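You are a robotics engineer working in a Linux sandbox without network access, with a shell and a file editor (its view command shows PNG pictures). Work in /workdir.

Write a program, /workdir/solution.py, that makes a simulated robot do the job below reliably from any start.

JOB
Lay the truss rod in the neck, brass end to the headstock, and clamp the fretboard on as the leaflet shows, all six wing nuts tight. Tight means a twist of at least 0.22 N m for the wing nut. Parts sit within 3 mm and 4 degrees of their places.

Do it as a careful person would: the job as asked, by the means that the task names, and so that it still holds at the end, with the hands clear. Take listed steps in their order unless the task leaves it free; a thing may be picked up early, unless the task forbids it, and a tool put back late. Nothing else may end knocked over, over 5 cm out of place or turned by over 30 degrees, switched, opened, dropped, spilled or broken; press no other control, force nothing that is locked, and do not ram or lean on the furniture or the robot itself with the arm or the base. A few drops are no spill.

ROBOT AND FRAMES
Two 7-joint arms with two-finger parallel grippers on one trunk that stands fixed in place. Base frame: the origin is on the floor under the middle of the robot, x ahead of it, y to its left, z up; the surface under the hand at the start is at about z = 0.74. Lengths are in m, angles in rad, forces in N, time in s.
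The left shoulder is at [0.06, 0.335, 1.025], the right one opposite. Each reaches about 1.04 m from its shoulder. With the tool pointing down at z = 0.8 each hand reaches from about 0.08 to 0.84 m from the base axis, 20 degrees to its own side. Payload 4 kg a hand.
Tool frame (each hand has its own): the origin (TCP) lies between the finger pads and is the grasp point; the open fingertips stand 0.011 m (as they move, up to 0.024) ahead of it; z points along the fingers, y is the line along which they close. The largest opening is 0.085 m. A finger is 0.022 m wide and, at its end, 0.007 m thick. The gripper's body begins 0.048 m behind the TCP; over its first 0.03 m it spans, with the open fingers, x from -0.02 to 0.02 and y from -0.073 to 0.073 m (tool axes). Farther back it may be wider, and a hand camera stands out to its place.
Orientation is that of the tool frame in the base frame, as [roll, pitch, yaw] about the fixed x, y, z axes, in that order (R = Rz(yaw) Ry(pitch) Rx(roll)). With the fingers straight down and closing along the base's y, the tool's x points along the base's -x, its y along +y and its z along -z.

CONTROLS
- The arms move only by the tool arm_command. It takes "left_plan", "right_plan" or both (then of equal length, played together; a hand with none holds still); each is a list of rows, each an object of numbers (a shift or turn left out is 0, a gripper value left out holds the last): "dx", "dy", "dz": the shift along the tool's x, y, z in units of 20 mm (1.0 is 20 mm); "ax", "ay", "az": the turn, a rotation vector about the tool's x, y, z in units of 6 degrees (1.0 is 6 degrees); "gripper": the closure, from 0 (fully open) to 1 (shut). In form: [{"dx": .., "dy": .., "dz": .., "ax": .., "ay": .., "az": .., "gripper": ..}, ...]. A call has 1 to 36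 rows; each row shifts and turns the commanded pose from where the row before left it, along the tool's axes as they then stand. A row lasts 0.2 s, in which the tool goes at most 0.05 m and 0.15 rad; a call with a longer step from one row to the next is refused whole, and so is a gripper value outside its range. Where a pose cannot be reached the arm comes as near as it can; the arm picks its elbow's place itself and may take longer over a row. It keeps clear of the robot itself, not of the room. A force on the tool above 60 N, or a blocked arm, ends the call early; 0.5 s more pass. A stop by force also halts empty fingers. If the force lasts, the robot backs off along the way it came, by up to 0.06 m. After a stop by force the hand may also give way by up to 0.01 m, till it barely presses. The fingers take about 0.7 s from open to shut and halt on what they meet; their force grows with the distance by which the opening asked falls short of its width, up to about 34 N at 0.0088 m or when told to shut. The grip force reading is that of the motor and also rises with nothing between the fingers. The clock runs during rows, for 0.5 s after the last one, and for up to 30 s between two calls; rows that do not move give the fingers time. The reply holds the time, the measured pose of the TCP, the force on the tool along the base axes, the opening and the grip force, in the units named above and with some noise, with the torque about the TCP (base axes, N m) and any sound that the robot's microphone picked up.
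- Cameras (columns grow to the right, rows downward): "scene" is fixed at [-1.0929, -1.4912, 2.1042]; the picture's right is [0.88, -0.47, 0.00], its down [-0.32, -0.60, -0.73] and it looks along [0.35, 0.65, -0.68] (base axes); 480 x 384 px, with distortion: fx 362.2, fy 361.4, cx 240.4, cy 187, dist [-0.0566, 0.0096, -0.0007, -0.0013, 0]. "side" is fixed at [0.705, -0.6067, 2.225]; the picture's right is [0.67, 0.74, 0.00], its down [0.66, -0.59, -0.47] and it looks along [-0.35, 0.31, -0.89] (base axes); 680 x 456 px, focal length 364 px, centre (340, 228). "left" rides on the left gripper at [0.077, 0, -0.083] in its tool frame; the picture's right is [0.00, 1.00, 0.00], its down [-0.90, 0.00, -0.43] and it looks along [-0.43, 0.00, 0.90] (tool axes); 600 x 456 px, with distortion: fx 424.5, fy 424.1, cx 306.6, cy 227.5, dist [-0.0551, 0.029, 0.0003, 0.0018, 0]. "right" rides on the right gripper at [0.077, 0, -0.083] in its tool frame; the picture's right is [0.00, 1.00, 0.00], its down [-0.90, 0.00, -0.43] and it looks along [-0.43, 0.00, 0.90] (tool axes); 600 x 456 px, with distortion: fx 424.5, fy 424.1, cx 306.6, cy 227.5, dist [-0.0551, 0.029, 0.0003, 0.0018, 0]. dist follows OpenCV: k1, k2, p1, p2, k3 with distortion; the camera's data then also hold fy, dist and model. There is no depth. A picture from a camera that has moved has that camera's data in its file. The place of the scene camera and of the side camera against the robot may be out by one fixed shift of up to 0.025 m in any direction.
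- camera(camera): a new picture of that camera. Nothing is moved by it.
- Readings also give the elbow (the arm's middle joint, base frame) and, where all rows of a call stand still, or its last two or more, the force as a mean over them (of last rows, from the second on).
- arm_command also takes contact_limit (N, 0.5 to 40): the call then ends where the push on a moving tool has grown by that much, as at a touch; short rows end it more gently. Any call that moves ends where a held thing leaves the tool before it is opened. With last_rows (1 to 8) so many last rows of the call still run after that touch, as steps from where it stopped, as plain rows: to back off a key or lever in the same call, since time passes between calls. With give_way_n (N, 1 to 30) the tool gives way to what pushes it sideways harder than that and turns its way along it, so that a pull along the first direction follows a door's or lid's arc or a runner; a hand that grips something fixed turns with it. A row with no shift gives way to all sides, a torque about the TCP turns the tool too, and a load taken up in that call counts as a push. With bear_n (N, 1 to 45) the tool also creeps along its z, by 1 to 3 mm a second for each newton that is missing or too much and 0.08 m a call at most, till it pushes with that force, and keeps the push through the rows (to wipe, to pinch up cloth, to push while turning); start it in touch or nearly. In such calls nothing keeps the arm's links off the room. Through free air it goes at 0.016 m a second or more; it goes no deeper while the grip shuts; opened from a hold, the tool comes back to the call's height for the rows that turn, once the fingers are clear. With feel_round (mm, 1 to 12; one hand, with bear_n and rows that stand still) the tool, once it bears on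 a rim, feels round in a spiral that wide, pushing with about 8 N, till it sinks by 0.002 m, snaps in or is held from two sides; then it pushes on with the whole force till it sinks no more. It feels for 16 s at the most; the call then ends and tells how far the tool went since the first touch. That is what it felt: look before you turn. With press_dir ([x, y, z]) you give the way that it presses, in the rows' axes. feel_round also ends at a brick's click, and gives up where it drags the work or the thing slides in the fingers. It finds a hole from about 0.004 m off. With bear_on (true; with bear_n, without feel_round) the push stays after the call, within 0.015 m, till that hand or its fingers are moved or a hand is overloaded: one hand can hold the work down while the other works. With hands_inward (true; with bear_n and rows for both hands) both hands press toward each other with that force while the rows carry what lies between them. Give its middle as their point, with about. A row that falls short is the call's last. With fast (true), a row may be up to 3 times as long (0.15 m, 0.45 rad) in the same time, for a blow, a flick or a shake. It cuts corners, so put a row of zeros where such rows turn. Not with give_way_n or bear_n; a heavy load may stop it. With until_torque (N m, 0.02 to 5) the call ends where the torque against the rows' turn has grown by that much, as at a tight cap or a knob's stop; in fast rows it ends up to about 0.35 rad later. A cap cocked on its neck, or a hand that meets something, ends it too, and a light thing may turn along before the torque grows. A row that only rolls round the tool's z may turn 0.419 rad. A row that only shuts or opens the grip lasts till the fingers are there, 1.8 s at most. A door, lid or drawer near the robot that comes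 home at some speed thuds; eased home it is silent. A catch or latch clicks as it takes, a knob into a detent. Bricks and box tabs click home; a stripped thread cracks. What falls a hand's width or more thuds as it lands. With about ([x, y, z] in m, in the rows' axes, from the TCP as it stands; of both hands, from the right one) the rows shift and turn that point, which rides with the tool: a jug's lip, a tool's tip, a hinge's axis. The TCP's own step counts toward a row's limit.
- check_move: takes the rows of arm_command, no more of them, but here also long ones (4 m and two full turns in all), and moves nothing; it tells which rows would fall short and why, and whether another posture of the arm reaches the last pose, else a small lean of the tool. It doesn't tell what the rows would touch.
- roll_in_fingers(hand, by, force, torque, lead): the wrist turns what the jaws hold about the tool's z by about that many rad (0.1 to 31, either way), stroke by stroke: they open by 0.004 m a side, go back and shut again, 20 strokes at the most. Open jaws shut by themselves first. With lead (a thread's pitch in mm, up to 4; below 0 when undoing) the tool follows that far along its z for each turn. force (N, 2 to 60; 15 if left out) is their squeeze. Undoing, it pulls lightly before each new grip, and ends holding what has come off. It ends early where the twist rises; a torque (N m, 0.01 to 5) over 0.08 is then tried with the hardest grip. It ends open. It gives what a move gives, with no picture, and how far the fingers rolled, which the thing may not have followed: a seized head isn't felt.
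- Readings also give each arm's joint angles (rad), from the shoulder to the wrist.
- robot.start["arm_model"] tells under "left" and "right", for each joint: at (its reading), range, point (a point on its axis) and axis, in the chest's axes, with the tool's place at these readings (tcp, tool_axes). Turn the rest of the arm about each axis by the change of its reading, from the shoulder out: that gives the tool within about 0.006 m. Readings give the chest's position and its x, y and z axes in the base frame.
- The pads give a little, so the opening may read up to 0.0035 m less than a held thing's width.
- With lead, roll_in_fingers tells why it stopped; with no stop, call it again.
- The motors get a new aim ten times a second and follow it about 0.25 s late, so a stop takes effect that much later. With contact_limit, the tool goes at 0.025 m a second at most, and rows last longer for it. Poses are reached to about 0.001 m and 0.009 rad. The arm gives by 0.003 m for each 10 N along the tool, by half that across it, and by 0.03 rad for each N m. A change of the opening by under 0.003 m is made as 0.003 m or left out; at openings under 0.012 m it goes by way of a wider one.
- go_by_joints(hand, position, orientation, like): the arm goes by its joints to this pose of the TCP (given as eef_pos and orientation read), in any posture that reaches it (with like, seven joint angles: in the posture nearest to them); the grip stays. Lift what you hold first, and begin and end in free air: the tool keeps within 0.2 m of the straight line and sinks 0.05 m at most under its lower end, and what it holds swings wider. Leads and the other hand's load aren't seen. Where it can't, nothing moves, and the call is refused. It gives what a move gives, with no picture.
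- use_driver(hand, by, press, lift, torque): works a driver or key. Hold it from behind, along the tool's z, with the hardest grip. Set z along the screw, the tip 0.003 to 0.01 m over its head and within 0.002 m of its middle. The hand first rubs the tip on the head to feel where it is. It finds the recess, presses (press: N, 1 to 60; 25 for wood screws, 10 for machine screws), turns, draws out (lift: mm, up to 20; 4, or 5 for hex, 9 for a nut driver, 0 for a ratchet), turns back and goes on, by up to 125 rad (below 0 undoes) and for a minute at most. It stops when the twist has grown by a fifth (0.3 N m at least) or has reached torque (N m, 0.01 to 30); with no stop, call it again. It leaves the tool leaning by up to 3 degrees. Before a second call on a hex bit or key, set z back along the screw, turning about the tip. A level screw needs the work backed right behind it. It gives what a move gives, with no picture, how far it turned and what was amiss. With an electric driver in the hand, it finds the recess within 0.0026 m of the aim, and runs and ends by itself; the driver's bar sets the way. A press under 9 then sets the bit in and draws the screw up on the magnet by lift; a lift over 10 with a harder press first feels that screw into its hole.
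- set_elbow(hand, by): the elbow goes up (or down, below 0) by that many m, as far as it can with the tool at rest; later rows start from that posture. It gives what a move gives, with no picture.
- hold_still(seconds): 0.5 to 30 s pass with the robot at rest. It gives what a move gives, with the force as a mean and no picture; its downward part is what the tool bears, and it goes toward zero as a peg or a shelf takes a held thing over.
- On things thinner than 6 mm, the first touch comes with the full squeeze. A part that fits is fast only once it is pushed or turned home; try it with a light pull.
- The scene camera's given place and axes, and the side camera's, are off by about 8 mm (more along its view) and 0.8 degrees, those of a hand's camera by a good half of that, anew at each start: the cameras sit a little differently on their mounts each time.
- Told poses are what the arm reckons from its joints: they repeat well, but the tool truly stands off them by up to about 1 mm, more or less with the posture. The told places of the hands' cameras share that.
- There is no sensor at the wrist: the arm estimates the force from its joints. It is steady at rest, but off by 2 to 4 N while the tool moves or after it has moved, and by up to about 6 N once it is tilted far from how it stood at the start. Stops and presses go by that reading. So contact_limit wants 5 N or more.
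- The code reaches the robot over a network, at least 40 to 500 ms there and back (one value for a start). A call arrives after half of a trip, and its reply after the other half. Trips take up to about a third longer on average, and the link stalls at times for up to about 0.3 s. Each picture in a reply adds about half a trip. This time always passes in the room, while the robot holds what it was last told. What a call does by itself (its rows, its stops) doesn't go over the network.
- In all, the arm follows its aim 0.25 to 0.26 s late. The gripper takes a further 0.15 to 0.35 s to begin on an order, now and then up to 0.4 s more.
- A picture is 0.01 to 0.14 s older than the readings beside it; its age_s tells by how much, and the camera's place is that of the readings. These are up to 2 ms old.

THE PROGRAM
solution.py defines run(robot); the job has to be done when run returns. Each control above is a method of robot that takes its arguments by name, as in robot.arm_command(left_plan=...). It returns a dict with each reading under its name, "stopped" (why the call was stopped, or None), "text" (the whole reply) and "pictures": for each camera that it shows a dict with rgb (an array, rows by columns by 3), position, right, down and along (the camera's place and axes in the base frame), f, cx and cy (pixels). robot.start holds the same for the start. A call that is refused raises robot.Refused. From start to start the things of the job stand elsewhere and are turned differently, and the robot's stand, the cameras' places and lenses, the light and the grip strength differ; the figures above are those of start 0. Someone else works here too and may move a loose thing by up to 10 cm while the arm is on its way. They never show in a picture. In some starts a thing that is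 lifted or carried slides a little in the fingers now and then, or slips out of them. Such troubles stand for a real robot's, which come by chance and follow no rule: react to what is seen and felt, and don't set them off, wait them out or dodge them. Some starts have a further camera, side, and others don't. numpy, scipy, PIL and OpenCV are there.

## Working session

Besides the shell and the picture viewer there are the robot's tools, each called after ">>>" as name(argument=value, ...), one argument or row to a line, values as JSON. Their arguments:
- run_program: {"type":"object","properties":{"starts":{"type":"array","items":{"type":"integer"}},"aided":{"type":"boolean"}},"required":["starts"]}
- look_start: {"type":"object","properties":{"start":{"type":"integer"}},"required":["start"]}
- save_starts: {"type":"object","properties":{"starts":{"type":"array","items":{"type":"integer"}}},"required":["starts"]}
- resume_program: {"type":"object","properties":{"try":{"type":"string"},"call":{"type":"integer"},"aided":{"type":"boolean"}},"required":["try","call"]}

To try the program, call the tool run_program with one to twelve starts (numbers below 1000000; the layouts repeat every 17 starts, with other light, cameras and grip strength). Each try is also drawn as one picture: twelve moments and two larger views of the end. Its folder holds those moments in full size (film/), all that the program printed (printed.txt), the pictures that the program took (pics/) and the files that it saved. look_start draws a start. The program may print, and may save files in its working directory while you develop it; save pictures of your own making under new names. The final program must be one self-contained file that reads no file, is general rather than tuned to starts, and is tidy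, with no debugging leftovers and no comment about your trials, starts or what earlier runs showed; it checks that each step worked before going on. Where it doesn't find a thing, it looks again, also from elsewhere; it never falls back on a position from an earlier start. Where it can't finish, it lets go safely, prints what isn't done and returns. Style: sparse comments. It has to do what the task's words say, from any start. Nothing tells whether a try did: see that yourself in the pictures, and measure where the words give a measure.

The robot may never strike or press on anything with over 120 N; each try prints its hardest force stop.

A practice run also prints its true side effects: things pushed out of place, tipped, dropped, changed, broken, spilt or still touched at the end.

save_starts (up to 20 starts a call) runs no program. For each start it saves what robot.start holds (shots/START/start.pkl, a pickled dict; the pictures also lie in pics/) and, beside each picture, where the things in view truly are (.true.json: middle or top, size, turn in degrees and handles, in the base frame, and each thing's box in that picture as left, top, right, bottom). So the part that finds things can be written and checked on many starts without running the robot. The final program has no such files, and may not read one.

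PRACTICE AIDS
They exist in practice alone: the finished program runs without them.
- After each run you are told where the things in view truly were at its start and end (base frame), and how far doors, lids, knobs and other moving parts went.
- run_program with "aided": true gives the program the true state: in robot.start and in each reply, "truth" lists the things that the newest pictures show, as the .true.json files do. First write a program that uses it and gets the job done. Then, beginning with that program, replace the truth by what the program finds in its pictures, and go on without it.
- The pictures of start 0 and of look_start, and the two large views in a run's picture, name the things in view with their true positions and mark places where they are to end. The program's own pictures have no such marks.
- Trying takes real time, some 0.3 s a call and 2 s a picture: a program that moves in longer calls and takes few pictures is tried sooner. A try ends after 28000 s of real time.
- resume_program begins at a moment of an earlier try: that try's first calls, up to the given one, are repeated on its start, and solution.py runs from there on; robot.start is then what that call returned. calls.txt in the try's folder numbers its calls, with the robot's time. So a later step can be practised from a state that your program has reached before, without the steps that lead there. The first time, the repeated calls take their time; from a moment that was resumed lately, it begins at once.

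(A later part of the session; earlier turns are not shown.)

```bash
cd /workdir && wc -l src/* && cat src/a_geometry.py && cat src/f_cell.py
```

```text
   180 src/a_geometry.py
   268 src/b_views.py
   190 src/c_parts.py
   336 src/d_find.py
   233 src/e_arm.py
   271 src/f_cell.py
   429 src/g_handle.py
   266 src/h_job.py
  2173 total
"""Lay a truss rod in a guitar neck and clamp the fretboard on. Lengths are in mm, angles in rad."""
import contextlib
import functools
import itertools
from collections import namedtuple
from typing import NamedTuple

import cv2
import numpy as np
from scipy import ndimage
from scipy.spatial.transform import Rotation

X, Y, Z = np.eye(3)
DEG = np.pi / 180
DOWN = np.diag([-1.0, 1.0, -1.0])


class Trouble(Exception):
    """A step did not work."""


SETBACKS = Trouble, ValueError, IndexError, cv2.error  # the others come of pictures with nothing in them to fit


# ---------------------------------------------------------------- geometry

def rot(vector):
    return Rotation.from_rotvec(np.asarray(vector, float)).as_matrix()


def rotvec(matrix):
    return Rotation.from_matrix(matrix[:3, :3]).as_rotvec()


def frame(position=(0, 0, 0), axes=np.eye(3)):
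    pose = np.eye(4)
    pose[:3, :3], pose[:3, 3] = axes, position
    return pose


def flat(x, y, z, yaw):
    return frame((x, y, z), rot(Z * yaw))


def inv(pose):
    return frame(-pose[:3, :3].T @ pose[:3, 3], pose[:3, :3].T)


def carry(pose, points):
    return np.asarray(points, float) @ pose[:3, :3].T + pose[:3, 3]


def shifted(pose, shift):
    return frame(shift) @ pose


def nudged(pose, change):
    """The pose shifted and turned about its own origin, along the axes that it is given in."""
    return frame(pose[:3, 3] + change[:3], rot(change[3:]) @ pose[:3, :3])


def difference(pose, other):
    """The change by which other has to be nudged to become pose."""
    return np.r_[pose[:3, 3] - other[:3, 3], rotvec(pose[:3, :3] @ other[:3, :3].T)]


def heading(pose):
    return np.arctan2(pose[1, 0], pose[0, 0])


def wrap(angle, period=2 * np.pi):
    return (angle + period / 2) % period - period / 2


def norm(vectors):
    return np.linalg.norm(vectors, axis=-1)


def unit(vectors):
    vectors = np.asarray(vectors, float)
    return vectors / np.maximum(norm(vectors), 1e-9)[..., None]


def angle_between(a, b):
    return np.arccos(np.clip(unit(a) @ unit(b), -1, 1))


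def swing(a, b):
    """The least rotation that takes direction a to direction b."""
    return rot(unit(np.cross(a, b)) * angle_between(a, b))


class Box:
    def __init__(self, low, high, pose=np.eye(4)):
        low, high = np.minimum(low, high), np.maximum(low, high)
        self.half = (high - low) / 2
        self.pose = pose @ frame((low + high) / 2)

    def placed(self, pose):
        return Box(-self.half, self.half, pose @ self.pose)

    def distance(self, points):
        gap = np.abs(carry(inv(self.pose), points)) - self.half
        return norm(np.maximum(gap, 0)) + np.minimum(gap.max(-1), 0)

    def grown(self, margin):
        return Box(-self.half - margin, self.half + margin, self.pose)

    def corners(self):
        return carry(self.pose, self.half * list(itertools.product((-1, 1), repeat=3)))

    def surface(self, step):
        ticks = [np.linspace(-h, h, int(2 * h / step) + 2) for h in self.half]
        grid = np.stack(np.meshgrid(*ticks), -1).reshape(-1, 3)
        return carry(self.pose, grid[(np.abs(grid) >= self.half - 1e-6).any(1)])

    def hides(self, eye, points, margin=0.0):
        to_box = inv(self.pose)
        start = carry(to_box, eye)
        way = carry(to_box, points) - start
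        way[np.abs(way) < 1e-9] = 1e-9
        a, b = (-self.half - margin - start) / way, (self.half + margin - start) / way
        enter, leave = np.minimum(a, b).max(1), np.maximum(a, b).min(1)
        return (enter < leave) & (enter < 1) & (leave > 0)


class Obstacles:
    def __init__(self, boxes):
        self.boxes = boxes
        self.poses = np.array([inv(box.pose)[:3] for box in boxes])
        self.halves = np.array([box.half for box in boxes])

    def distances(self, points, chosen=slice(None)):
        local = self.poses[chosen, :, :3] @ points.T + self.poses[chosen, :, 3:]
        gap = np.abs(local) - self.halves[chosen, :, None]
        return np.linalg.norm(np.maximum(gap, 0), axis=1) + np.minimum(gap.max(1), 0)

    def gap(self, clouds, pose, far=25.0):
        """The least distance to point clouds that ride on pose, up to far."""
        for cloud in clouds:
            points = carry(pose, cloud)
            middle = points.mean(0, keepdims=True)
            near = self.distances(middle)[:, 0] < norm(points - middle).max() + far
            far = min(far, self.distances(points, near).min(initial=far))
        return far


def fingertip(opening):
    """How far the fingertips stand ahead of the TCP."""
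    return 24 - 0.93 * (57.15 - np.sqrt(57.15 ** 2 - (opening / 2 - 5) ** 2))


def link(a, b, half):
    """A box round a link of the gripper, between two joints given by their y and z."""
    a, b = np.r_[0, a], np.r_[0, b]
    return Box((-half, -6.5, -5), (half, 6.5, norm(b - a) + 5), frame(a, swing(Z, b - a)))


def finger_boxes(opening):
    """The two pads, then in pairs what lies behind them."""
    tip, side, crank = fingertip(opening), opening / 2, 0.68 - opening / 106
    boxes = [Box((-11, side, tip - 38), (11, side + 7, tip)),
             Box((-8, side + 6, tip - 42), (8, side + 14, tip - 12)),
             Box((-14, side, tip - 56), (14, side + 22, tip - 40)),
             link((13.2, -77.5), (side + 7.5, tip - 44.5), 20),
             link((30.6 + 31.7 * np.cos(crank), 31.7 * np.sin(crank) - 83.5), (side + 25.5, tip - 51), 14)]
    return [box.placed(flat(0, 0, 0, yaw)) for box in boxes for yaw in (0, np.pi)]


HAND_BODY = [Box((-22, -48, -80), (22, 48, -48)), Box((30, -28, -125), (108, 28, -68)),
             Box((-42, -48, -220), (42, 48, -76)), Box((-50, -50, -360), (50, 50, -220))]


@functools.lru_cache(None)
def hand_clouds(opening):
    """Points on the hand, the fingertips first."""
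    boxes = finger_boxes(opening)
    return [np.concatenate([box.surface(4) for box in boxes[:4]]),
            np.concatenate([box.grown(1).surface(9) for box in boxes[4:]]),
            *(box.grown(2).surface(12) for box in HAND_BODY)]


# ---------------------------------------------------------------- the work cell

# Spots that the left hand's camera looks at to cover its half of the bench: x, y, distance and slant.
SURVEYS = [[(690, 300, 530, 0), (380, 300, 530, 0.4)],
           [(400, 130, 430, 0.35), (760, 130, 430, 0.2), (760, 460, 430, 0.2), (400, 460, 430, 0.35)]]


class Cell:
    """The robot and what it knows of the bench."""

    def __init__(self, robot):
        self.robot, self.readings = robot, dict(robot.start)
        self.left, self.right = Arm(self, "left"), Arm(self, "right")
        self.arms = (self.left, self.right)
        self.level, self.bench, self.jig, self.leaflet = 740.0, None, None, []
        self.fixtures, self.things, self.surveys = [], [], itertools.cycle(SURVEYS)

    def call(self, control, **arguments):
        try:
            reply = getattr(self.robot, control)(**arguments)
        except self.robot.Refused as refusal:
            raise Trouble(f"{control} was refused: {refusal}") from refusal
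        self.readings.update(reply)
        return reply["stopped"]

    def picture(self, camera):
        return self.robot.camera(camera=camera)["pictures"][camera]

    def nearest(self, point):
        return min(self.arms, key=lambda arm: norm(point - arm.shoulder))

    def loose(self, part):
        return [thing for thing in self.things if thing.part is part and not thing.fitted]

    def fitted(self, part):
        return [thing for thing in self.things if thing.part is part and thing.fitted]

    def boxes(self, skip=()):
        skip = [*skip, *(arm.load for arm in self.arms)]
        return self.fixtures + [box for thing in self.things if thing not in skip for box in thing.boxes]

    def other_brass(self):
        """What might be taken for a loose pin."""
        ends = [BRASS_END.placed(thing.pose) for thing in self.things if thing.part is ROD]
        return self.leaflet + ends + [box for pin in self.fitted(PIN) for box in pin.boxes]

    def obstacles(self, arm, skip=()):
        """All that stands in an arm's way, the other hand included."""
        other = self.arms[arm is self.left]
        held = other.load.boxes if other.load else []
        return Obstacles(self.boxes(skip) + [box.grown(12) for box in other.boxes] + held)

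    def ways(self, arm, goal):
        """Ways to a pose, the lowest first."""
        yield [goal]
        start = arm.aim
        for z, straighten in itertools.product((max(start[2, 3], goal[2, 3]), 850, 905, 950, 1020), range(3)):
            up = arm.raised(straightened(start) if straighten else start, z)
            over = arm.raised(straightened(goal) if straighten > 1 else goal, z)
            middle = arm.line(up, over, step=10)
            middle = middle[len(middle) // 2]
            yield [up, over, goal]
            for x in (660, 560):
                if middle[0, 3] > x:
                    yield [up, shifted(middle, X * (x - middle[0, 3])), over, goal]

    def way(self, arm, goal, opening=0):
        """The lowest free way to a pose, or None."""
        obstacles, clouds = self.obstacles(arm), arm.clouds(max(arm.opening, opening))
        need = min(14, obstacles.gap(clouds, arm.aim), obstacles.gap(clouds, goal)) - 0.5
        for slack in (0.7, 1.2):
            for way in self.ways(arm, goal):
                poses = arm.route(way, step=15, turn=0.1)
                within = [arm.reaches(pose, slack) for pose in poses]
                if not arm.reaches(arm.aim, slack):
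                    within = within[within.index(True):] if any(within[:20]) else within
                if all(within) and all(obstacles.gap(clouds, pose) > need for pose in poses):
                    return way
        return None

    def ease(self, arm):
        """Free an arm whose wrist is at its stops: lift it as far as it goes, and turn its last joint back."""
        arm.play(arm.route([shifted(arm.aim, Z * 100)]), contact_limit=12)
        obstacles, clouds = self.obstacles(arm), arm.clouds(arm.opening)
        roll = arm.turning(-arm.reading("joint angles")[6] / 3, 0.13)
        arm.play(list(itertools.takewhile(lambda pose: obstacles.gap(clouds, pose) > 10, roll)), contact_limit=12)

    def unwind(self, arm):
        """Bring an arm back into its plain posture, by way of a pose with shoulder and wrist nearly straight."""
        place = (633, 335 * arm.side, 1090)
        for again in range(6):
            way = self.way(arm, frame(place, hand_axes(arm.level_heading(arm.aim), 48 * DEG, 0)))
            if way and arm.can_follow(arm.route(way)):
                arm.play(arm.route(way))
            elif way and again % 2:
                arm.play(arm.route(way), contact_limit=12)
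            else:
                self.ease(arm)
            if arm.tool[2, 3] > 980:
                with contextlib.suppress(Trouble):
                    arm.take_posture(frame(place, hand_axes(0, 48 * DEG)), PLAIN_POSTURE)
                return

    def approach(self, arm, goals, opening=None):
        """Go to the first of the goals that there is a free way to. Returns whether there was one."""
        long_load = arm.load and arm.load.part.long
        for unwind, options in zip((arm.contorted and not arm.load, not long_load), itertools.tee(goals)):
            barred = []
            for goal in options:
                if len(barred) > 7:
                    break
                if any(norm(difference(goal, other) * (1, 1, 1, 150, 150, 150)) < 60 for other in barred):
                    continue
                if unwind and not barred:
                    self.unwind(arm)
                way = self.way(arm, goal, opening or 0)
                if way and arm.can_follow(arm.route(way)):
                    arm.move(*way, opening=opening, **(dict(step=22, turn=0.06) if long_load else {}))
                    return True
                barred.append(goal)
        return False

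    def travel(self, arm, goal, opening=None):
        if not self.approach(arm, [goal], opening):
            raise Trouble(f"the {arm.name} hand has no free way")

    def park(self, arm):
        rest = frame((430, 560 * arm.side, 990), hand_axes(0.5 * arm.side))
        if norm(arm.aim[:3, 3] - rest[:3, 3]) > 20:
            self.travel(arm, rest)

    def clear_for(self, arm):
        """Take the other hand out of the way, unless it holds something."""
        other = self.arms[arm is self.left]
        if not other.load:
            self.park(other)

    def inspect(self, arm, point, distance=180.0, slants=(0.1,), skip=(), across=np.zeros(3), seen=()):
        """Pictures of a point from different sides, at about these slants, added to those already seen."""
        self.clear_for(arm)
        obstacles, other = self.obstacles(arm), self.arms[arm is self.left]
        blockers = [box for box in self.boxes(skip) if box.distance(point + Z * 8) > 3]
        blockers += [box for box in other.boxes if box.distance(point) > 15]
        poses = [pose for far in (distance, distance + 60, distance + 130)
                 for pose in arm.view_poses(point, far, np.arange(-2.4, 2.5, 0.4), np.arange(-0.45, 1.25, 0.15))]
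        views = list(seen)

        def suits(pose):
            hidden = any(box.hides((pose @ MOUNT)[:3, 3], point[None] + Z * 8, 3)[0] for box in blockers)
            return not hidden and obstacles.gap(hand_clouds(OPEN), pose) > 20

        for slant in slants:
            def cost(pose):
                way = (pose @ MOUNT)[:3, 3] - point
                alike = sum(angle_between(way, view.camera[:3, 3] - point) < 0.5 for view in views)
                effort = 5 * abs(arm.twist(pose) - arm.twist(arm.aim)) + 12 * lean_of(pose)
                astray = abs(angle_between(way, Z) - slant) + 2 * abs(unit(way) @ across)
                return effort + 60 * astray + 0.4 * norm(way) + 100 * alike

            if self.approach(arm, filter(suits, sorted(poses, key=cost)), OPEN):
                views.append(arm.look())
        return views

    def survey(self):
        views, spots = [], next(self.surveys)
        for arm in self.arms:
            self.clear_for(arm)
            for x, y, distance, slant in spots:
                slants = slant + np.array([0, -0.1, 0.1, -0.2, 0.2])
                if self.approach(arm, arm.view_poses((x, y * arm.side, self.level), distance, (0,), slants), OPEN):
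                    views.append(arm.look())
        if len({view.arm for view in views}) < 2:
            raise Trouble("the bench can't be looked over")
        return views

    def set_up(self):
        """Find the jig and the room around it, and calibrate the hands' cameras on it."""
        self.fixtures = [Box((200, -900, 0), (1100, 900, self.level + 110))]
        for arm in self.arms:
            arm.base, arm.mount = np.eye(4), MOUNT
        views = self.survey()
        for arm in self.arms:
            arm.bench_colour = bench_colour([view for view in views if view.arm is arm], self.level)
        self.jig = find_jig(views, self.level)
        if self.jig is None:
            raise Trouble("the neck in its jig is not to be seen")
        self.calibrate([view for arm in self.arms[::-1] for view in self.calibration_views(arm)])
        self.bench = find_bench(views, self.level)
        leaflet = find_leaflet(views, self.bench)
        self.leaflet = [] if leaflet is None else [box.placed(leaflet) for box in LEAFLET_BOXES]
        wall = Box((self.bench.corners()[-1, 0], -1000, 600), (1300, 1000, 2000))
        self.fixtures = [Box((200, -1000, 600), (1300, 1000, self.level)), wall, *self.leaflet,
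                         *(box.placed(self.jig) for box in JIG_BOXES + STUD_BOXES)]
        self.take_stock(views)
        self.fixtures += [box.placed(thing.pose) for thing in self.loose(FRETBOARD) for box in REST_BOXES]

    def calibration_views(self, arm):
        self.clear_for(arm)
        ends = carry(self.jig, [(-190, 0, 0), (205, 0, 0)])
        spots = [p for p in np.linspace(*ends, 20) if norm((p - arm.shoulder)[:2]) < 630] or [ends[int(arm.side > 0)]]
        outer, inner = (spots[-1], spots[0]) if arm is self.left else (spots[0], spots[-1])
        looks = [(outer, 200, 1.7, 0.45), (inner, 230, 1.2, 0.2), (inner, 200, 0, 0),
                 (outer, 330, 0, 0.45), (outer, 200, -0.6, 0.1), (outer, 220, -1.8, 0.45)]
        views = []
        for target, distance, twist, slant in looks:
            poses = arm.view_poses(target, distance, (twist, twist / 2), (slant, 0.2, 0))
            if self.approach(arm, (shifted(pose, Z * max(0, self.level + 150 - pose[2, 3])) for pose in poses)):
                views.append(arm.look())
        return views

    def calibrate(self, views):
        """Fit the cameras' mounts, the arms' places and the jig to pictures of the neck and of the fingers."""
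        for _ in range(3):
            starts = [search([view], NECK, self.jig, (24, 16, 0, 0, 0, 0.026)) for view in views]
            fits = [(view, *refine([view], NECK, start, (5, 5, 5, 0.01, 0.01, 0.02)))
                    for view, start in zip(views, starts)]
            changes = [difference(pose, self.jig) for _, pose, share in fits if share > 0.7] or [np.zeros(6)]
            self.jig = nudged(self.jig, np.median(changes, 0) * (1, 1, 0, 0, 0, 1))
            if len(changes) == len(views):
                break
        first, middle = self.jig, frame(self.jig[:3, 3])
        spread = 2 * [5, 5, 5, 0.01, 0.01, 0.01, 0.4, 0.4, 0.4, 0.001, 0.001, 0.001] + [10, 10, 0.3, 2e-4, 2e-4, 0.03]

        def apply(x):
            for arm, own in zip(self.arms, x[:24].reshape(2, 12)):
                arm.mount, arm.base = nudged(MOUNT, own[:6]), nudged(middle, own[6:]) @ inv(middle)
            self.jig = nudged(first, x[24:])

        def misses(x):
            apply(x)
            return np.concatenate([t.misses(self.jig) for t in neck] + [t.misses(None) for t in fingers])

        neck = [trace for view, pose, share in fits if share > 0.7 for trace in traces([view], NECK, pose, 2)]
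        fingers, x = [], np.zeros(30)
        for scale, reach in ((3, 5), (1.2, 3), (0.7, 2), (0.5, 2)):
            if min(sum(trace.view.arm is arm for trace in neck) for arm in self.arms) < 3:
                raise Trouble("the neck is not seen clearly")
            weights = np.concatenate([t.weight for t in neck] + [0.3 * t.weight for t in fingers])
            x = solve(misses, weights, spread, scale, x, 2)
            apply(x)
            neck, fingers = traces(views, NECK, self.jig, reach), traces(views, FINGERS, None, 3 * reach)
        if agreement(neck, self.jig) < 0.7:
            raise Trouble("the cameras' pictures of the neck do not agree")
        self.level = self.jig[2, 3] - NECK_TOP

    def take_stock(self, views):
        """Find all loose things anew. Pins, and flat parts that aren't found, stay listed where they were last seen."""
        before, self.things = self.things, [thing for thing in self.things if thing.fitted]
        for part, count, likeness, outline, heights in FLAT_LOOKS:
            hidden = self.leaflet + [box for thing in self.fitted(part) for box in thing.boxes]
            count -= len(self.fitted(part))
            maps = (Map(views, self.level + height, hidden, self.bench) for height in heights)
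            found = find_flat(views, maps, part, likeness, outline, heading(self.jig), count) if count else []
            missed = [thing.pose for thing in before if thing.part is part and not thing.fitted
                      and all(norm(thing.pose[:2, 3] - pose[:2, 3]) > 20 for pose in found)]
            self.things += [Thing(part, pose) for pose in (found + missed)[:count]]
        hidden = self.leaflet + [box.grown(6).placed(self.jig) for box in STUD_BOXES]
        if len(self.fitted(PIN)) < 2:
            known = [pin for pin in before if pin.part is PIN and not pin.fitted and (pin.taken or not pin.vague)]
            for pin in known:
                pin.vague = pin.taken
            in_holder = [Thing(PIN, board.pose @ frame(top)) for board in self.loose(BOARD) for top in BOARD_PINS]
            self.things += known or in_holder
        accounted = [thing for thing in self.things if thing.fitted or thing.part in (ROD, PIN)]
        hidden += [box.grown(2) for thing in accounted for box in thing.boxes]
        for part, count, likeness, height, areas in SMALL_LOOKS:
            if len(self.fitted(part)) < count and (before or part is NUT):
                points = find_patches(views, likeness, self.level + height, areas, hidden, self.bench)
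                self.things += [Thing(part, frame(point - part.cloud.mean(0)), vague=True) for point in points]
```

```bash
cd /workdir && cat src/g_handle.py
```

```text
# ---------------------------------------------------------------- taking and setting down

Grip = namedtuple("Grip", "cost pinch pose in_hand opening")
Plan = namedtuple("Plan", "cost arm grip hover goal")
HOVER = 45.0


def lined_up(in_hand, pinch):
    """How a thing lies in the hand once the jaws have centred it and turned it into line."""
    axis = in_hand[:3, :3] @ pinch.axis
    axes = swing(axis, Y * np.sign(axis[1])) @ in_hand[:3, :3]
    return frame(carry(in_hand, pinch.point) * (1, 0, 1) - axes @ pinch.point, axes)


def grips(thing, pinches, level):
    """Ways to take a thing. With a skew or a roll the jaws turn it into line as they close."""
    part = thing.part
    for pinch in pinches:
        point, axis = carry(thing.pose, pinch.point), thing.pose[:3, :3] @ pinch.axis
        lying = point[2] - level < pinch.depths[0] + 3 if part is NUT else abs(thing.pose[2, 2]) < 0.8
        if abs(axis[2]) > pinch.slope or pinch.grazes and not lying:
            continue
        bite, lift = (1.5, 2.5) if pinch.grazes and part is PIN else (2.2, 0)
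        holds = list(itertools.product(enumerate(pinch.depths), both_ways(pinch.skews), pinch.shifts))
        for flip, lean, roll in itertools.product((1, -1), part.leans, part.rolls):
            y = flip * unit(axis * (1, 1, 0))
            axes = rot(np.cross(y, Z) * roll) @ rot(y * lean) @ np.c_[np.cross(Z, y), y, -Z]
            for (rank, depth), skew, shift in holds:
                # The more the fingers lean and the less deep they go, the nearer to their lower corner they hold.
                spare = max(depth - bite / np.cos(lean), 0) / max(abs(axes[2, 0]), 1e-6)
                inset = 0 if pinch.grazes and part is NUT else min(11 * (1 - abs(lean) / (65 * DEG)), spare)
                pad = np.array([np.copysign(11 - inset, -axes[2, 0]), 0, fingertip(pinch.width)])
                place = point - axes @ pad - Z * (depth - abs(axes[2, 0]) * inset) + np.cross(Z, y) * shift
                touches = (point + np.outer((1, -1), axis) * pinch.width / 2 - place) @ axes
                if max(np.abs(touches[:, 0]).max() - 11, touches[:, 2].max() - pad[2]) > 0.2 - bite:
                    continue
                place = place + Z * lift
                turned = frame(point, rot(Z * skew)) @ frame(place - point, axes)
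                cost = pinch.cost + np.abs([rank, lean, skew, roll, axis[2], shift]) @ (0.4, 1, 3, 4, 2, 0.125)
                opening = (pinch.width + 22 * abs(np.sin(skew))) / np.cos(skew) + part.spare
                in_hand = lined_up(inv(frame(place, axes)) @ thing.pose, pinch)
                yield Grip(cost, pinch, turned, in_hand, min(opening, OPEN))


def rough_pinches(nut):
    """Wherever level jaws would close on a nut from two opposite sides, however it lies."""
    cloud = carry(nut.pose, NUT_POINTS)
    floor, pinches = cloud[:, 2].min(), []
    cloud = cloud[cloud[:, 2] > floor + 3]
    for yaw in range(0, 180, 12):
        axis = rot(Z * yaw * DEG) @ X
        along = cloud @ axis
        pairs = itertools.product(cloud[along < along.min() + 1], cloud[along > along.max() - 1])
        a, b = min(pairs, key=lambda p: norm(np.cross(p[1] - p[0], axis)) - 2 * min(p[0][2], p[1][2], floor + 8))
        askew, point = norm(np.cross(b - a, axis)), np.r_[(a + b)[:2] / 2, min(a[2], b[2])]
        depths = {min(depth, point[2] - floor - 1.3) for depth in (7, 4.5, 3)}
        if askew < 14 and max(depths) > 3.2:
            pinches.append(Pinch(carry(inv(nut.pose), point), axis @ nut.pose[:3, :3], np.ptp(along),
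                                 sorted(depths, reverse=True), 0.3 + askew / 15, play=np.ptp(along) - 8,
                                 shifts=(0, -7, 7) if askew < 5 else (0,)))
    return pinches


def tilt_of(pose):
    return angle_between(pose[:3, 2], Z)


class Handler(Cell):
    """Takes things, carries them and sets them down."""

    def __init__(self, robot):
        super().__init__(robot)
        self.board_shift, self.missed = np.zeros(3), []

    def misses(self, pose):
        """How often a grip like this one has failed."""
        return sum(np.abs((pose - other) * (20, 20, 20, 1)).max() < 7 for other in self.missed)

    def plan(self, thing, goals, pinches=None, arms=None, lean=63 * DEG, start=None):
        """The easiest grip that takes a thing from where it lies, or from start, to one of the goals."""
        others, thing = self.boxes([thing]), thing if start is None else Thing(thing.part, start)
        around, with_it = Obstacles(others), Obstacles(others + thing.boxes)
        options = [(grip.cost + arm.strain(grip.pose) + 2 * self.misses(grip.pose), arm, grip)
                   for grip in grips(thing, pinches or thing.part.pinches, self.level)
                   if any(angle_between(goal[:3, :3] @ grip.in_hand[2, :3], -Z) < lean for goal in goals[:2])
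                   for arm in arms or self.arms if arm.reaches(grip.pose)]
        plans = []
        for cost, arm, grip in sorted(options, key=lambda option: option[0]):
            if len(plans) > 10 or plans and cost > min(plan.cost for plan in plans):
                break
            wide, shut = hand_clouds(round(grip.opening)), hand_clouds(round(grip.pinch.width))
            if around.gap(shut, grip.pose, 1) < 0.9 or with_it.gap(wide, grip.pose, 1) < 0.9:
                continue
            ways = [way for way in (-grip.pose[:3, 2] * HOVER, Z * HOVER) if arm.reaches(shifted(grip.pose, way), 0.6)
                    and all(with_it.gap(wide, shifted(grip.pose, way * k / 8), 2) > min(0.9 * k, 1.9)
                            for k in range(1, 9))]
            ends = [(arm.strain(tool) + lean_of(tool) + 0.1 * norm(goal[:3, 3] - goals[0][:3, 3]) / 100, tool, goal)
                    for goal in goals for tool in [goal @ inv(grip.in_hand)]
                    if ways and lean_of(tool) < lean and arm.reaches(tool) and arm.reaches(shifted(tool, Z * HOVER))]
            for more, tool, goal in sorted(ends, key=lambda end: end[0])[:12]:
                if around.gap(hand_clouds(round(grip.pinch.width + 7)), tool, 1) > 0.9:
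                    tight = sum(6 - around.gap(wide, shifted(pose, Z * 5), 6) for pose in (grip.pose, tool))
                    plans.append(Plan(cost + more + 0.15 * tight, arm, grip, shifted(grip.pose, ways[0]), goal))
                    break
        return min(plans, key=lambda plan: plan.cost, default=None)

    def cover(self, *things):
        """What may hide some of these things."""
        return [box.grown(-1.5) for box in self.boxes(things)[1:]]

    def floors(self, thing):
        """The heights on which a small thing may rest."""
        margin = PIN_RANGE if thing.part is PIN else 15
        tops = [box.corners()[:, 2].max() for box in self.boxes([thing]) if above(box.grown(margin), thing.middle)]
        return np.unique(np.round([top for top in tops if top < self.level + 95], 1))

    def fit_small(self, views, thing, near):
        if thing.part is NUT:
            return fit_nut(views, Thing(NUT, near).middle, self.floors(thing), self.leaflet)
        return fit_pin(views, near, self.floors(thing), self.other_brass(), self.cover(*self.loose(PIN)))

    def locate(self, thing):
        """Look at a thing from near by. Returns whether it is there."""
        part, point, cover = thing.part, thing.middle, self.cover(thing)
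        arm, distance, skip = self.nearest(point), 400 if part.long else 180, [thing, *self.loose(BOARD)]
        slants = (0, 0.6) if thing.vague or part is NUT else (0.55, 0.55) if part is PIN else (0.1,)
        views = self.inspect(arm, point, distance, slants, skip)
        if not views:
            return False
        if part in (NUT, PIN):
            pose, share = self.fit_small(views, thing, thing.pose)
            if 0 < share < 0.65:
                views = self.inspect(arm, Thing(part, pose).middle, distance, (0.5,), skip, seen=views)
                pose, share = self.fit_small(views, thing, pose)
        else:
            pose, share = fit_flat(views, part, thing.pose, 6, 6, 2 * DEG, cover)
            if share < max(part.proof + 0.1, 0.65):
                views = self.inspect(arm, point, distance, (0.7,), skip, seen=views)
                askew = best(fit_askew(views, part, way, cover) for way in either_way(thing.pose))
                pose, share = best([askew, (pose, share)], 0.2)
        middle, doubt = Thing(part, pose).middle, PIN_RANGE if part is PIN else 22
        twins = [other for other in self.loose(part)
                 if other is not thing and norm(other.middle - middle) < (doubt if other.vague else 6)]
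        if share < part.proof - 0.05 or part is not PIN and not all(other.vague for other in twins):
            return False
        thing.pose, thing.vague = pose, False
        self.things = [other for other in self.things if other not in twins]
        return True

    def find(self, thing):
        if not self.locate(thing):
            raise Trouble(f"the {thing.part.name} is not where it was")

    def take(self, thing, plan):
        arm, grip, part = plan.arm, plan.grip, thing.part
        self.clear_for(arm)
        self.missed.append(grip.pose)
        self.travel(arm, plan.hover, opening=grip.opening)
        views, cover, middle = [arm.look()], self.cover(thing), frame(thing.middle)
        starts = thing.pose, search(views, part.edges, thing.pose, (4, 4, 0, 0, 0, 0), cover, middle)
        fits = [refine(views, part.edges, start, (1, 1, 0.3, 0, 0, 0.02), cover, (6, 3, 2), middle) for start in starts]
        pose, share = best(fits, 0.15)
        if share < 0.35:
            raise Trouble(f"the {part.name} has moved")
        target, thing.pose = pose @ inv(thing.pose) @ grip.pose, pose
        near = shifted(target, (plan.hover - grip.pose)[:3, 3] * 0.2)
        if arm.play(arm.route([near], step=15) + arm.line(near, target, step=4), contact_limit=14):
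            arm.move(plan.hover)
            raise Trouble(f"the fingers met something on their way to the {part.name}")
        if grip.pinch.grazes:
            arm.feel(-Z * 6, step=0.5)
        arm.jaws(0)
        if not grip.pinch.width - grip.pinch.play < arm.opening < grip.pinch.width + 4:
            width = arm.opening
            arm.jaws(grip.opening)
            arm.move(plan.hover)
            raise Trouble(f"the jaws closed to {width:.0f} mm on the {part.name}")
        self.missed.pop()
        thing.taken = True
        arm.load, arm.in_hand = thing, lined_up(inv(arm.tool) @ target @ grip.in_hand, grip.pinch)
        arm.origin = arm.tool @ arm.in_hand
        arm.move(shifted(arm.aim, Z * HOVER), step=15)

    def fit_load(self, arm, views):
        """A load may have slid or tipped between the pads, or not have come quite into line with them."""
        thing, part = arm.load, arm.load.part
        hidden = arm.boxes[:2] + [box.placed(self.jig) for box in STUD_BOXES]
        pads, turn = arm.tool @ frame(Z * (fingertip(arm.opening) - 4)), min(14 / norm(part.cloud).max(), 0.4)
        starts = thing.pose, search(views, part.edges, thing.pose, (9, 0, 9, 0, turn, 0), hidden, pads)
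        spread = 2, 0.3, 2, 0.003, turn / 2, 0.004
        in_line = best((refine(views, part.edges, start, spread, hidden, about=pads) for start in starts), 0.05)
        if part is not BAR:
            return in_line
        level = frame(pads[:3, 3], thing.pose[:3, :3])
        start = search(views, part.edges, thing.pose, (4, 2, 0, 0, 0, 0.1), hidden, level)
        return best([in_line, refine(views, part.edges, start, (2, 1, 2, 0.03, 0.1, 0.05), hidden, about=level)], 0.12)

    def measure(self, arm, closely=False):
        """Returns how far a load has slid in the hand. The other hand looks as well if it has, or if it is long."""
        thing, part, other = arm.load, arm.load.part, self.arms[arm is self.left]
        views = [arm.look()]
        if part.long:
            end = carry(thing.pose, X * 190 * np.sign(-arm.side * thing.pose[1, 0]))
            views += self.inspect(other, end, 170, (0.75, 0), [thing])
        else:
            pose, share = self.fit_load(arm, views)
            if share > 0.45 and part.apart(pose, thing.pose) < 2.2 and not closely:
                return 0
            views += self.inspect(other, thing.middle, 200, (0.9,), [thing], arm.tool[:3, 0])
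        pose, share = self.fit_load(arm, views)
        if share < 0.35:
            raise Trouble(f"the {part.name} is not seen in the hand")
        slid = part.apart(pose, thing.pose)
        thing.pose, arm.in_hand = pose, inv(arm.tool) @ pose
        return slid

    def lower(self, arm, goal, entry):
        """Lower a load over pins or into a hole that it meets at the height entry. Returns whether it went down."""
        part, tool = arm.load.part, goal @ inv(arm.in_hand)
        floor = carry(goal, part.cloud)[:, 2].min() + entry * (part is PIN)
        short = max(0, floor + 1 - carry(tool, hand_clouds(round(arm.opening))[0])[:, 2].min())
        arm.move(shifted(tool, Z * (entry + 3)), step=5)
        if part.long:
            arm.square_up(shifted(tool, Z * (entry + 3)))
        arm.slide([-Z * 2, -Z * 4, *(rot(Z * 1.25 * k) @ X * 0.9 - Z * (4 + 0.25 * k) for k in range(10)), -Z * 6.5])
        arm.feel(-Z * max(entry - 2.5 - short, 1), 8)
        for width in (2, 4):
            if arm.tool[2, 3] - tool[2, 3] > short + 0.25 * entry:
                arm.feel_round(width)
        if arm.tool[2, 3] - tool[2, 3] > short + 0.25 * entry:
            return False
        # A long part that rests on one pin tips in the fingers with hardly any force.
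        return not part.long or part.apart(self.fit_load(arm, [arm.look()])[0], goal) < entry - 2

    def let_go(self, arm):
        arm.jaws(min(arm.opening + 9, OPEN))
        arm.load = None
        arm.move(shifted(arm.aim, Z * HOVER), step=20)

    def set_down(self, arm, goal):
        tool = goal @ inv(arm.in_hand)
        self.clear_for(arm)
        self.travel(arm, shifted(tool, Z * 30))
        if arm.load.part is PIN and abs(goal[2, 2]) > 0.9:
            self.lower(arm, goal, 11)
        else:
            arm.move(shifted(tool, Z * 12), step=12)
            arm.feel(-Z * 16)
        self.let_go(arm)

    def resting(self, thing, lie=np.eye(4), count=3):
        """Poses of a thing, lying that way, at the clearest places on the bench between the robot and the jig."""
        around = Obstacles(self.boxes([thing])[1:])
        spots = np.array([(self.jig[0, 3] - x, y, self.level)
                          for x in range(120, 221, 20) for y in range(-300, 301, 25)])
        gaps = around.distances(spots + Z * 5).min(0)
        cost = np.abs(spots[:, 1]) / 150 + np.abs(spots[:, 0] - 390) / 150 + 3 * np.maximum(1 - gaps / 90, 0)
        chosen = []
        for spot in spots[np.argsort(cost)]:
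            if all(norm(spot - other) > 70 for other in chosen):
                chosen.append(spot)
        lie = shifted(lie, Z * (1.5 - carry(lie, thing.part.cloud)[:, 2].min()))
        poses = [flat(*spot, yaw * DEG) @ lie for spot in chosen[:count] for yaw in range(0, 360, 30)]
        return [pose for pose in poses if around.gap([thing.part.cloud], pose) > 6]

    def plan_aside(self, thing):
        """Plan to set a thing down in front of the jig. A nut is stood up, or laid so that this can be done next."""
        if thing.part is PIN:
            return self.plan(thing, self.resting(thing, PIN_LYING))
        upright = self.resting(thing)
        plan = self.plan(thing, upright)
        if plan or thing.part is not NUT:
            return plan
        lying = self.resting(thing, frame(Y * 10, rot(X * np.pi / 2)), 2)
        rolled = flat(0, 0, 0, 20 * DEG)
        later = [(plan.cost, k) for k, pose in enumerate(lying)
                 for plan in [self.plan(thing, upright, BY_TIPS[1:], start=shifted(pose, -Z * 1.5) @ rolled)] if plan]
        turned = frame(Z * 10, rot(Z * np.pi)) @ frame(-Z * 10)
        # One that stands on its wings is set down aslant, so that it comes to lie.
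        as_it_is = frame(axes=thing.pose[:3, :3] @ rot(X * 30 * DEG * (tilt_of(thing.pose) > 160 * DEG)))
        choices = [[lying[k], lying[k] @ turned] for _, k in sorted(later)[:4]] + [self.resting(thing, as_it_is)]
        pinches = NUT.pinches + rough_pinches(thing)
        return next(filter(None, (self.plan(thing, goals, pinches) for goals in choices)), None)

    def riders(self, thing):
        """A thing and what stands on it."""
        return [other for other in self.things
                if other is thing or thing.part is BOARD and above(thing.boxes[0], other.middle)]

    def push_ways(self, thing, lengths, sake=None):
        """Shifts that would bring a thing to a clearer and nearer place, or give another one room, the best first."""
        others, cloud = self.boxes(self.riders(thing)), [carry(thing.pose, thing.part.cloud) + Z * 2]
        around, walls = Obstacles(others), Obstacles(thing.boxes if sake else others[1:])
        room = min(around.gap(cloud, frame()), 0)

        def worth(way):
            place = sake.middle - way if sake else thing.middle + way
            return min(walls.distances(place[None]).min(), 70) - max(place[0] - 740, 0) / 2

        ways = [rot(Z * yaw * DEG) @ X * far for yaw in range(0, 360, 15) for far in lengths]
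        ways = [way for way in ways if all(around.gap(cloud, frame(way * k / 4)) > room - k for k in range(1, 5))]
        return sorted((way for way in ways if worth(way) > worth(0 * X) + (12 if sake else 3)), key=worth, reverse=True)

    def plan_push(self, thing):
        """The poses between which shut fingers push a small thing clear, or None."""
        others, middle, hand = self.boxes([thing]), thing.middle, hand_clouds(0)
        around, with_it, fingers = Obstacles(others), Obstacles(others + thing.boxes), Obstacles(finger_boxes(0)[:4])
        arm, cloud, stances = self.nearest(middle), carry(thing.pose, thing.part.cloud), []
        for lean, aside in [(0, 0), *itertools.product((20, 35, 50), (0, -30, 30, -50, 50))]:
            for twist in range(-120, 121, 30):
                axes = hand_axes(arm.bearing(middle) + twist * DEG, lean * DEG, arm.bearing(middle) + aside * DEG)
                tips = hand[0] @ axes.T
                if arm.reaches(frame(middle - axes[:, 2] * fingertip(0), axes), 0.5):
                    stances.append((axes, tips[tips[:, 2] < tips[:, 2].min() + 10]))
        ways = self.push_ways(thing, (20, 45)) + self.push_ways(thing, (80,))
        for beside, way, (axes, tips), rise in itertools.product((0, -7, 7, -13, 13), ways, stances, (2, 7, 11)):
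            along = unit(way)
            behind = np.max((middle - cloud) @ along) + np.max((tips - tips.mean(0)) @ along)
            place = np.r_[(middle - tips.mean(0))[:2], cloud[:, 2].min() + rise - tips[:, 2].min()]
            start = frame(place + np.cross(Z, along) * beside - along * (behind + 4), axes)
            end = shifted(start, way + along * 9)
            swept = (carry(inv(start), cloud - along * far) for far in (10, 16, 22))
            if (min(fingers.distances(points).min() for points in swept) < -2.4
                    and all(with_it.gap(hand, shifted(start, Z * HOVER * k / 6), 2) > 1.2 for k in range(7))
                    and all(arm.reaches(shifted(pose, Z * z)) for pose in (start, end) for z in (0, HOVER))
                    and all(around.gap(hand, pose, 2) > 1.2 for pose in arm.line(start, end, 8))
                    and around.gap(hand, shifted(end, Z * 20), 2) > 1.2):
                return start, end
        return None

    def push_clear(self, thing):
        """Returns whether there was a way to push a small thing out of a tight spot."""
        arm, poses = self.nearest(thing.middle), self.plan_push(thing)
        if poses:
            start, end = poses
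            self.clear_for(arm)
            self.travel(arm, shifted(start, Z * HOVER), opening=0)
            if not arm.play(arm.route([start], step=5), contact_limit=8):
                arm.play(arm.route([end], step=4), contact_limit=8)
            arm.move(shifted(arm.aim, unit((start - end)[:3, 3]) * 3), shifted(arm.aim, Z * HOVER), step=15)
            thing.pose, thing.vague = shifted(thing.pose, (end - start)[:3, 3] * 0.7), True
        return bool(poses)

    def drag(self, thing, sake=None):
        """Returns whether there was a way to drag a flat thing a little aside, with shut fingers bearing on it."""
        arm, hand, around = self.nearest(thing.middle), hand_clouds(0), Obstacles(self.boxes([thing]))
        with_it, stays = Obstacles(self.boxes()), thing.part is BOARD
        ways = [way for way in self.push_ways(thing, (20,), sake) if norm(self.board_shift + way) * stays < 42]
        for way, x, yaw in itertools.product(ways, (0, -28, 28), range(0, 360, 30)):
            start = frame(carry(thing.pose, X * x) + Z * fingertip(0), hand_axes(yaw * DEG))
            poses = [shifted(start, way * k / 4 + Z * z) for k in range(5) for z in (0, HOVER)]
            if (with_it.gap(hand, shifted(start, Z * 5)) > 3
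                    and all(arm.reaches(pose) and around.gap(hand, pose) > 2 for pose in poses)):
                self.clear_for(arm)
                self.travel(arm, shifted(start, Z * HOVER), opening=0)
                arm.move(shifted(start, Z * 8), step=12)
                arm.feel(-Z * 14)
                arm.slide([way * k / 8 for k in range(1, 9)], bear_n=8)
                arm.move(shifted(arm.aim, Z * HOVER), step=15)
                self.board_shift = self.board_shift + way * stays
                for other in self.riders(thing):
                    other.pose = shifted(other.pose, way * 0.9)
                self.locate(thing)
                return True
        return False

    def neighbours(self, thing, within):
        """The loose things near a thing, the nearest first."""
        cloud = carry(thing.pose, thing.part.cloud)
        gaps = {other: Obstacles(other.boxes).distances(cloud).min() for other in self.things
                if other.part is not PIN and not other.fitted and thing not in self.riders(other)}
        return sorted((other for other in gaps if gaps[other] < within), key=gaps.get)

    def make_room(self, thing):
        """Returns whether a thing that is hemmed in, or a neighbour of it, could be moved."""
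        small = [other for other in self.neighbours(thing, 25) if other.part in (NUT, BAR)]
        if any(self.set_aside(other, other is not thing) for other in [thing, *small]):
            return True
        if thing.part not in (NUT, PIN):
            return self.drag(thing)
        large = [other for other in self.neighbours(thing, 18) if other.part in (BOARD, CAUL)]
        return any(self.drag(other, thing) for other in large) or self.push_clear(thing)

    def prepare(self, thing, make_plan):
        """Make a plan to take a thing. If there is none, it is set down in a better place, or its neighbours are."""
        for _ in range(7):
            self.find(thing)
            for other in self.neighbours(thing, 25):
                if other.vague and other in self.things and not self.locate(other):
                    self.things.remove(other)
            on_top = [other for other in self.neighbours(thing, 2)
                      if other.middle[2] > thing.middle[2] + 8 and thing.part is not PIN]
            plan = None if on_top else make_plan()
            if plan:
                return plan
            uncovered = any(self.set_aside(other, True) for other in on_top if other.part is not BOARD)
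            if not (uncovered or self.make_room(thing)):
                break
        raise Trouble(f"the {thing.part.name} can't be taken where it lies")

    def set_aside(self, thing, look):
        if look:
            self.find(thing)
        plan = self.plan_aside(thing)
        if plan:
            self.take(thing, plan)
            self.set_down(plan.arm, plan.goal)
        return bool(plan)

    def put_back(self, arm):
        """Set a load down where it was taken. Should that fail, the next try is made in front of the jig."""
        place = arm.origin
        others = self.resting(arm.load, frame(axes=place[:3, :3]))
        arm.origin = min(others, key=lambda pose: arm.strain(pose @ inv(arm.in_hand)), default=place)
        self.set_down(arm, place)

    def unload(self, arm):
        """Put back what a hand holds, unless that is stuck, and take the hand up and away from it."""
        low = arm.tool[2, 3] < self.level + 180
        if arm.load:
            arm.jaws(0)
        if arm.load and arm.opening > 2 and (not low or arm.feel(Z * 20, 15, 2) > 10):
            self.put_back(arm)
        elif low:
            with contextlib.suppress(Trouble):
                self.let_go(arm)
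        arm.load = None
```

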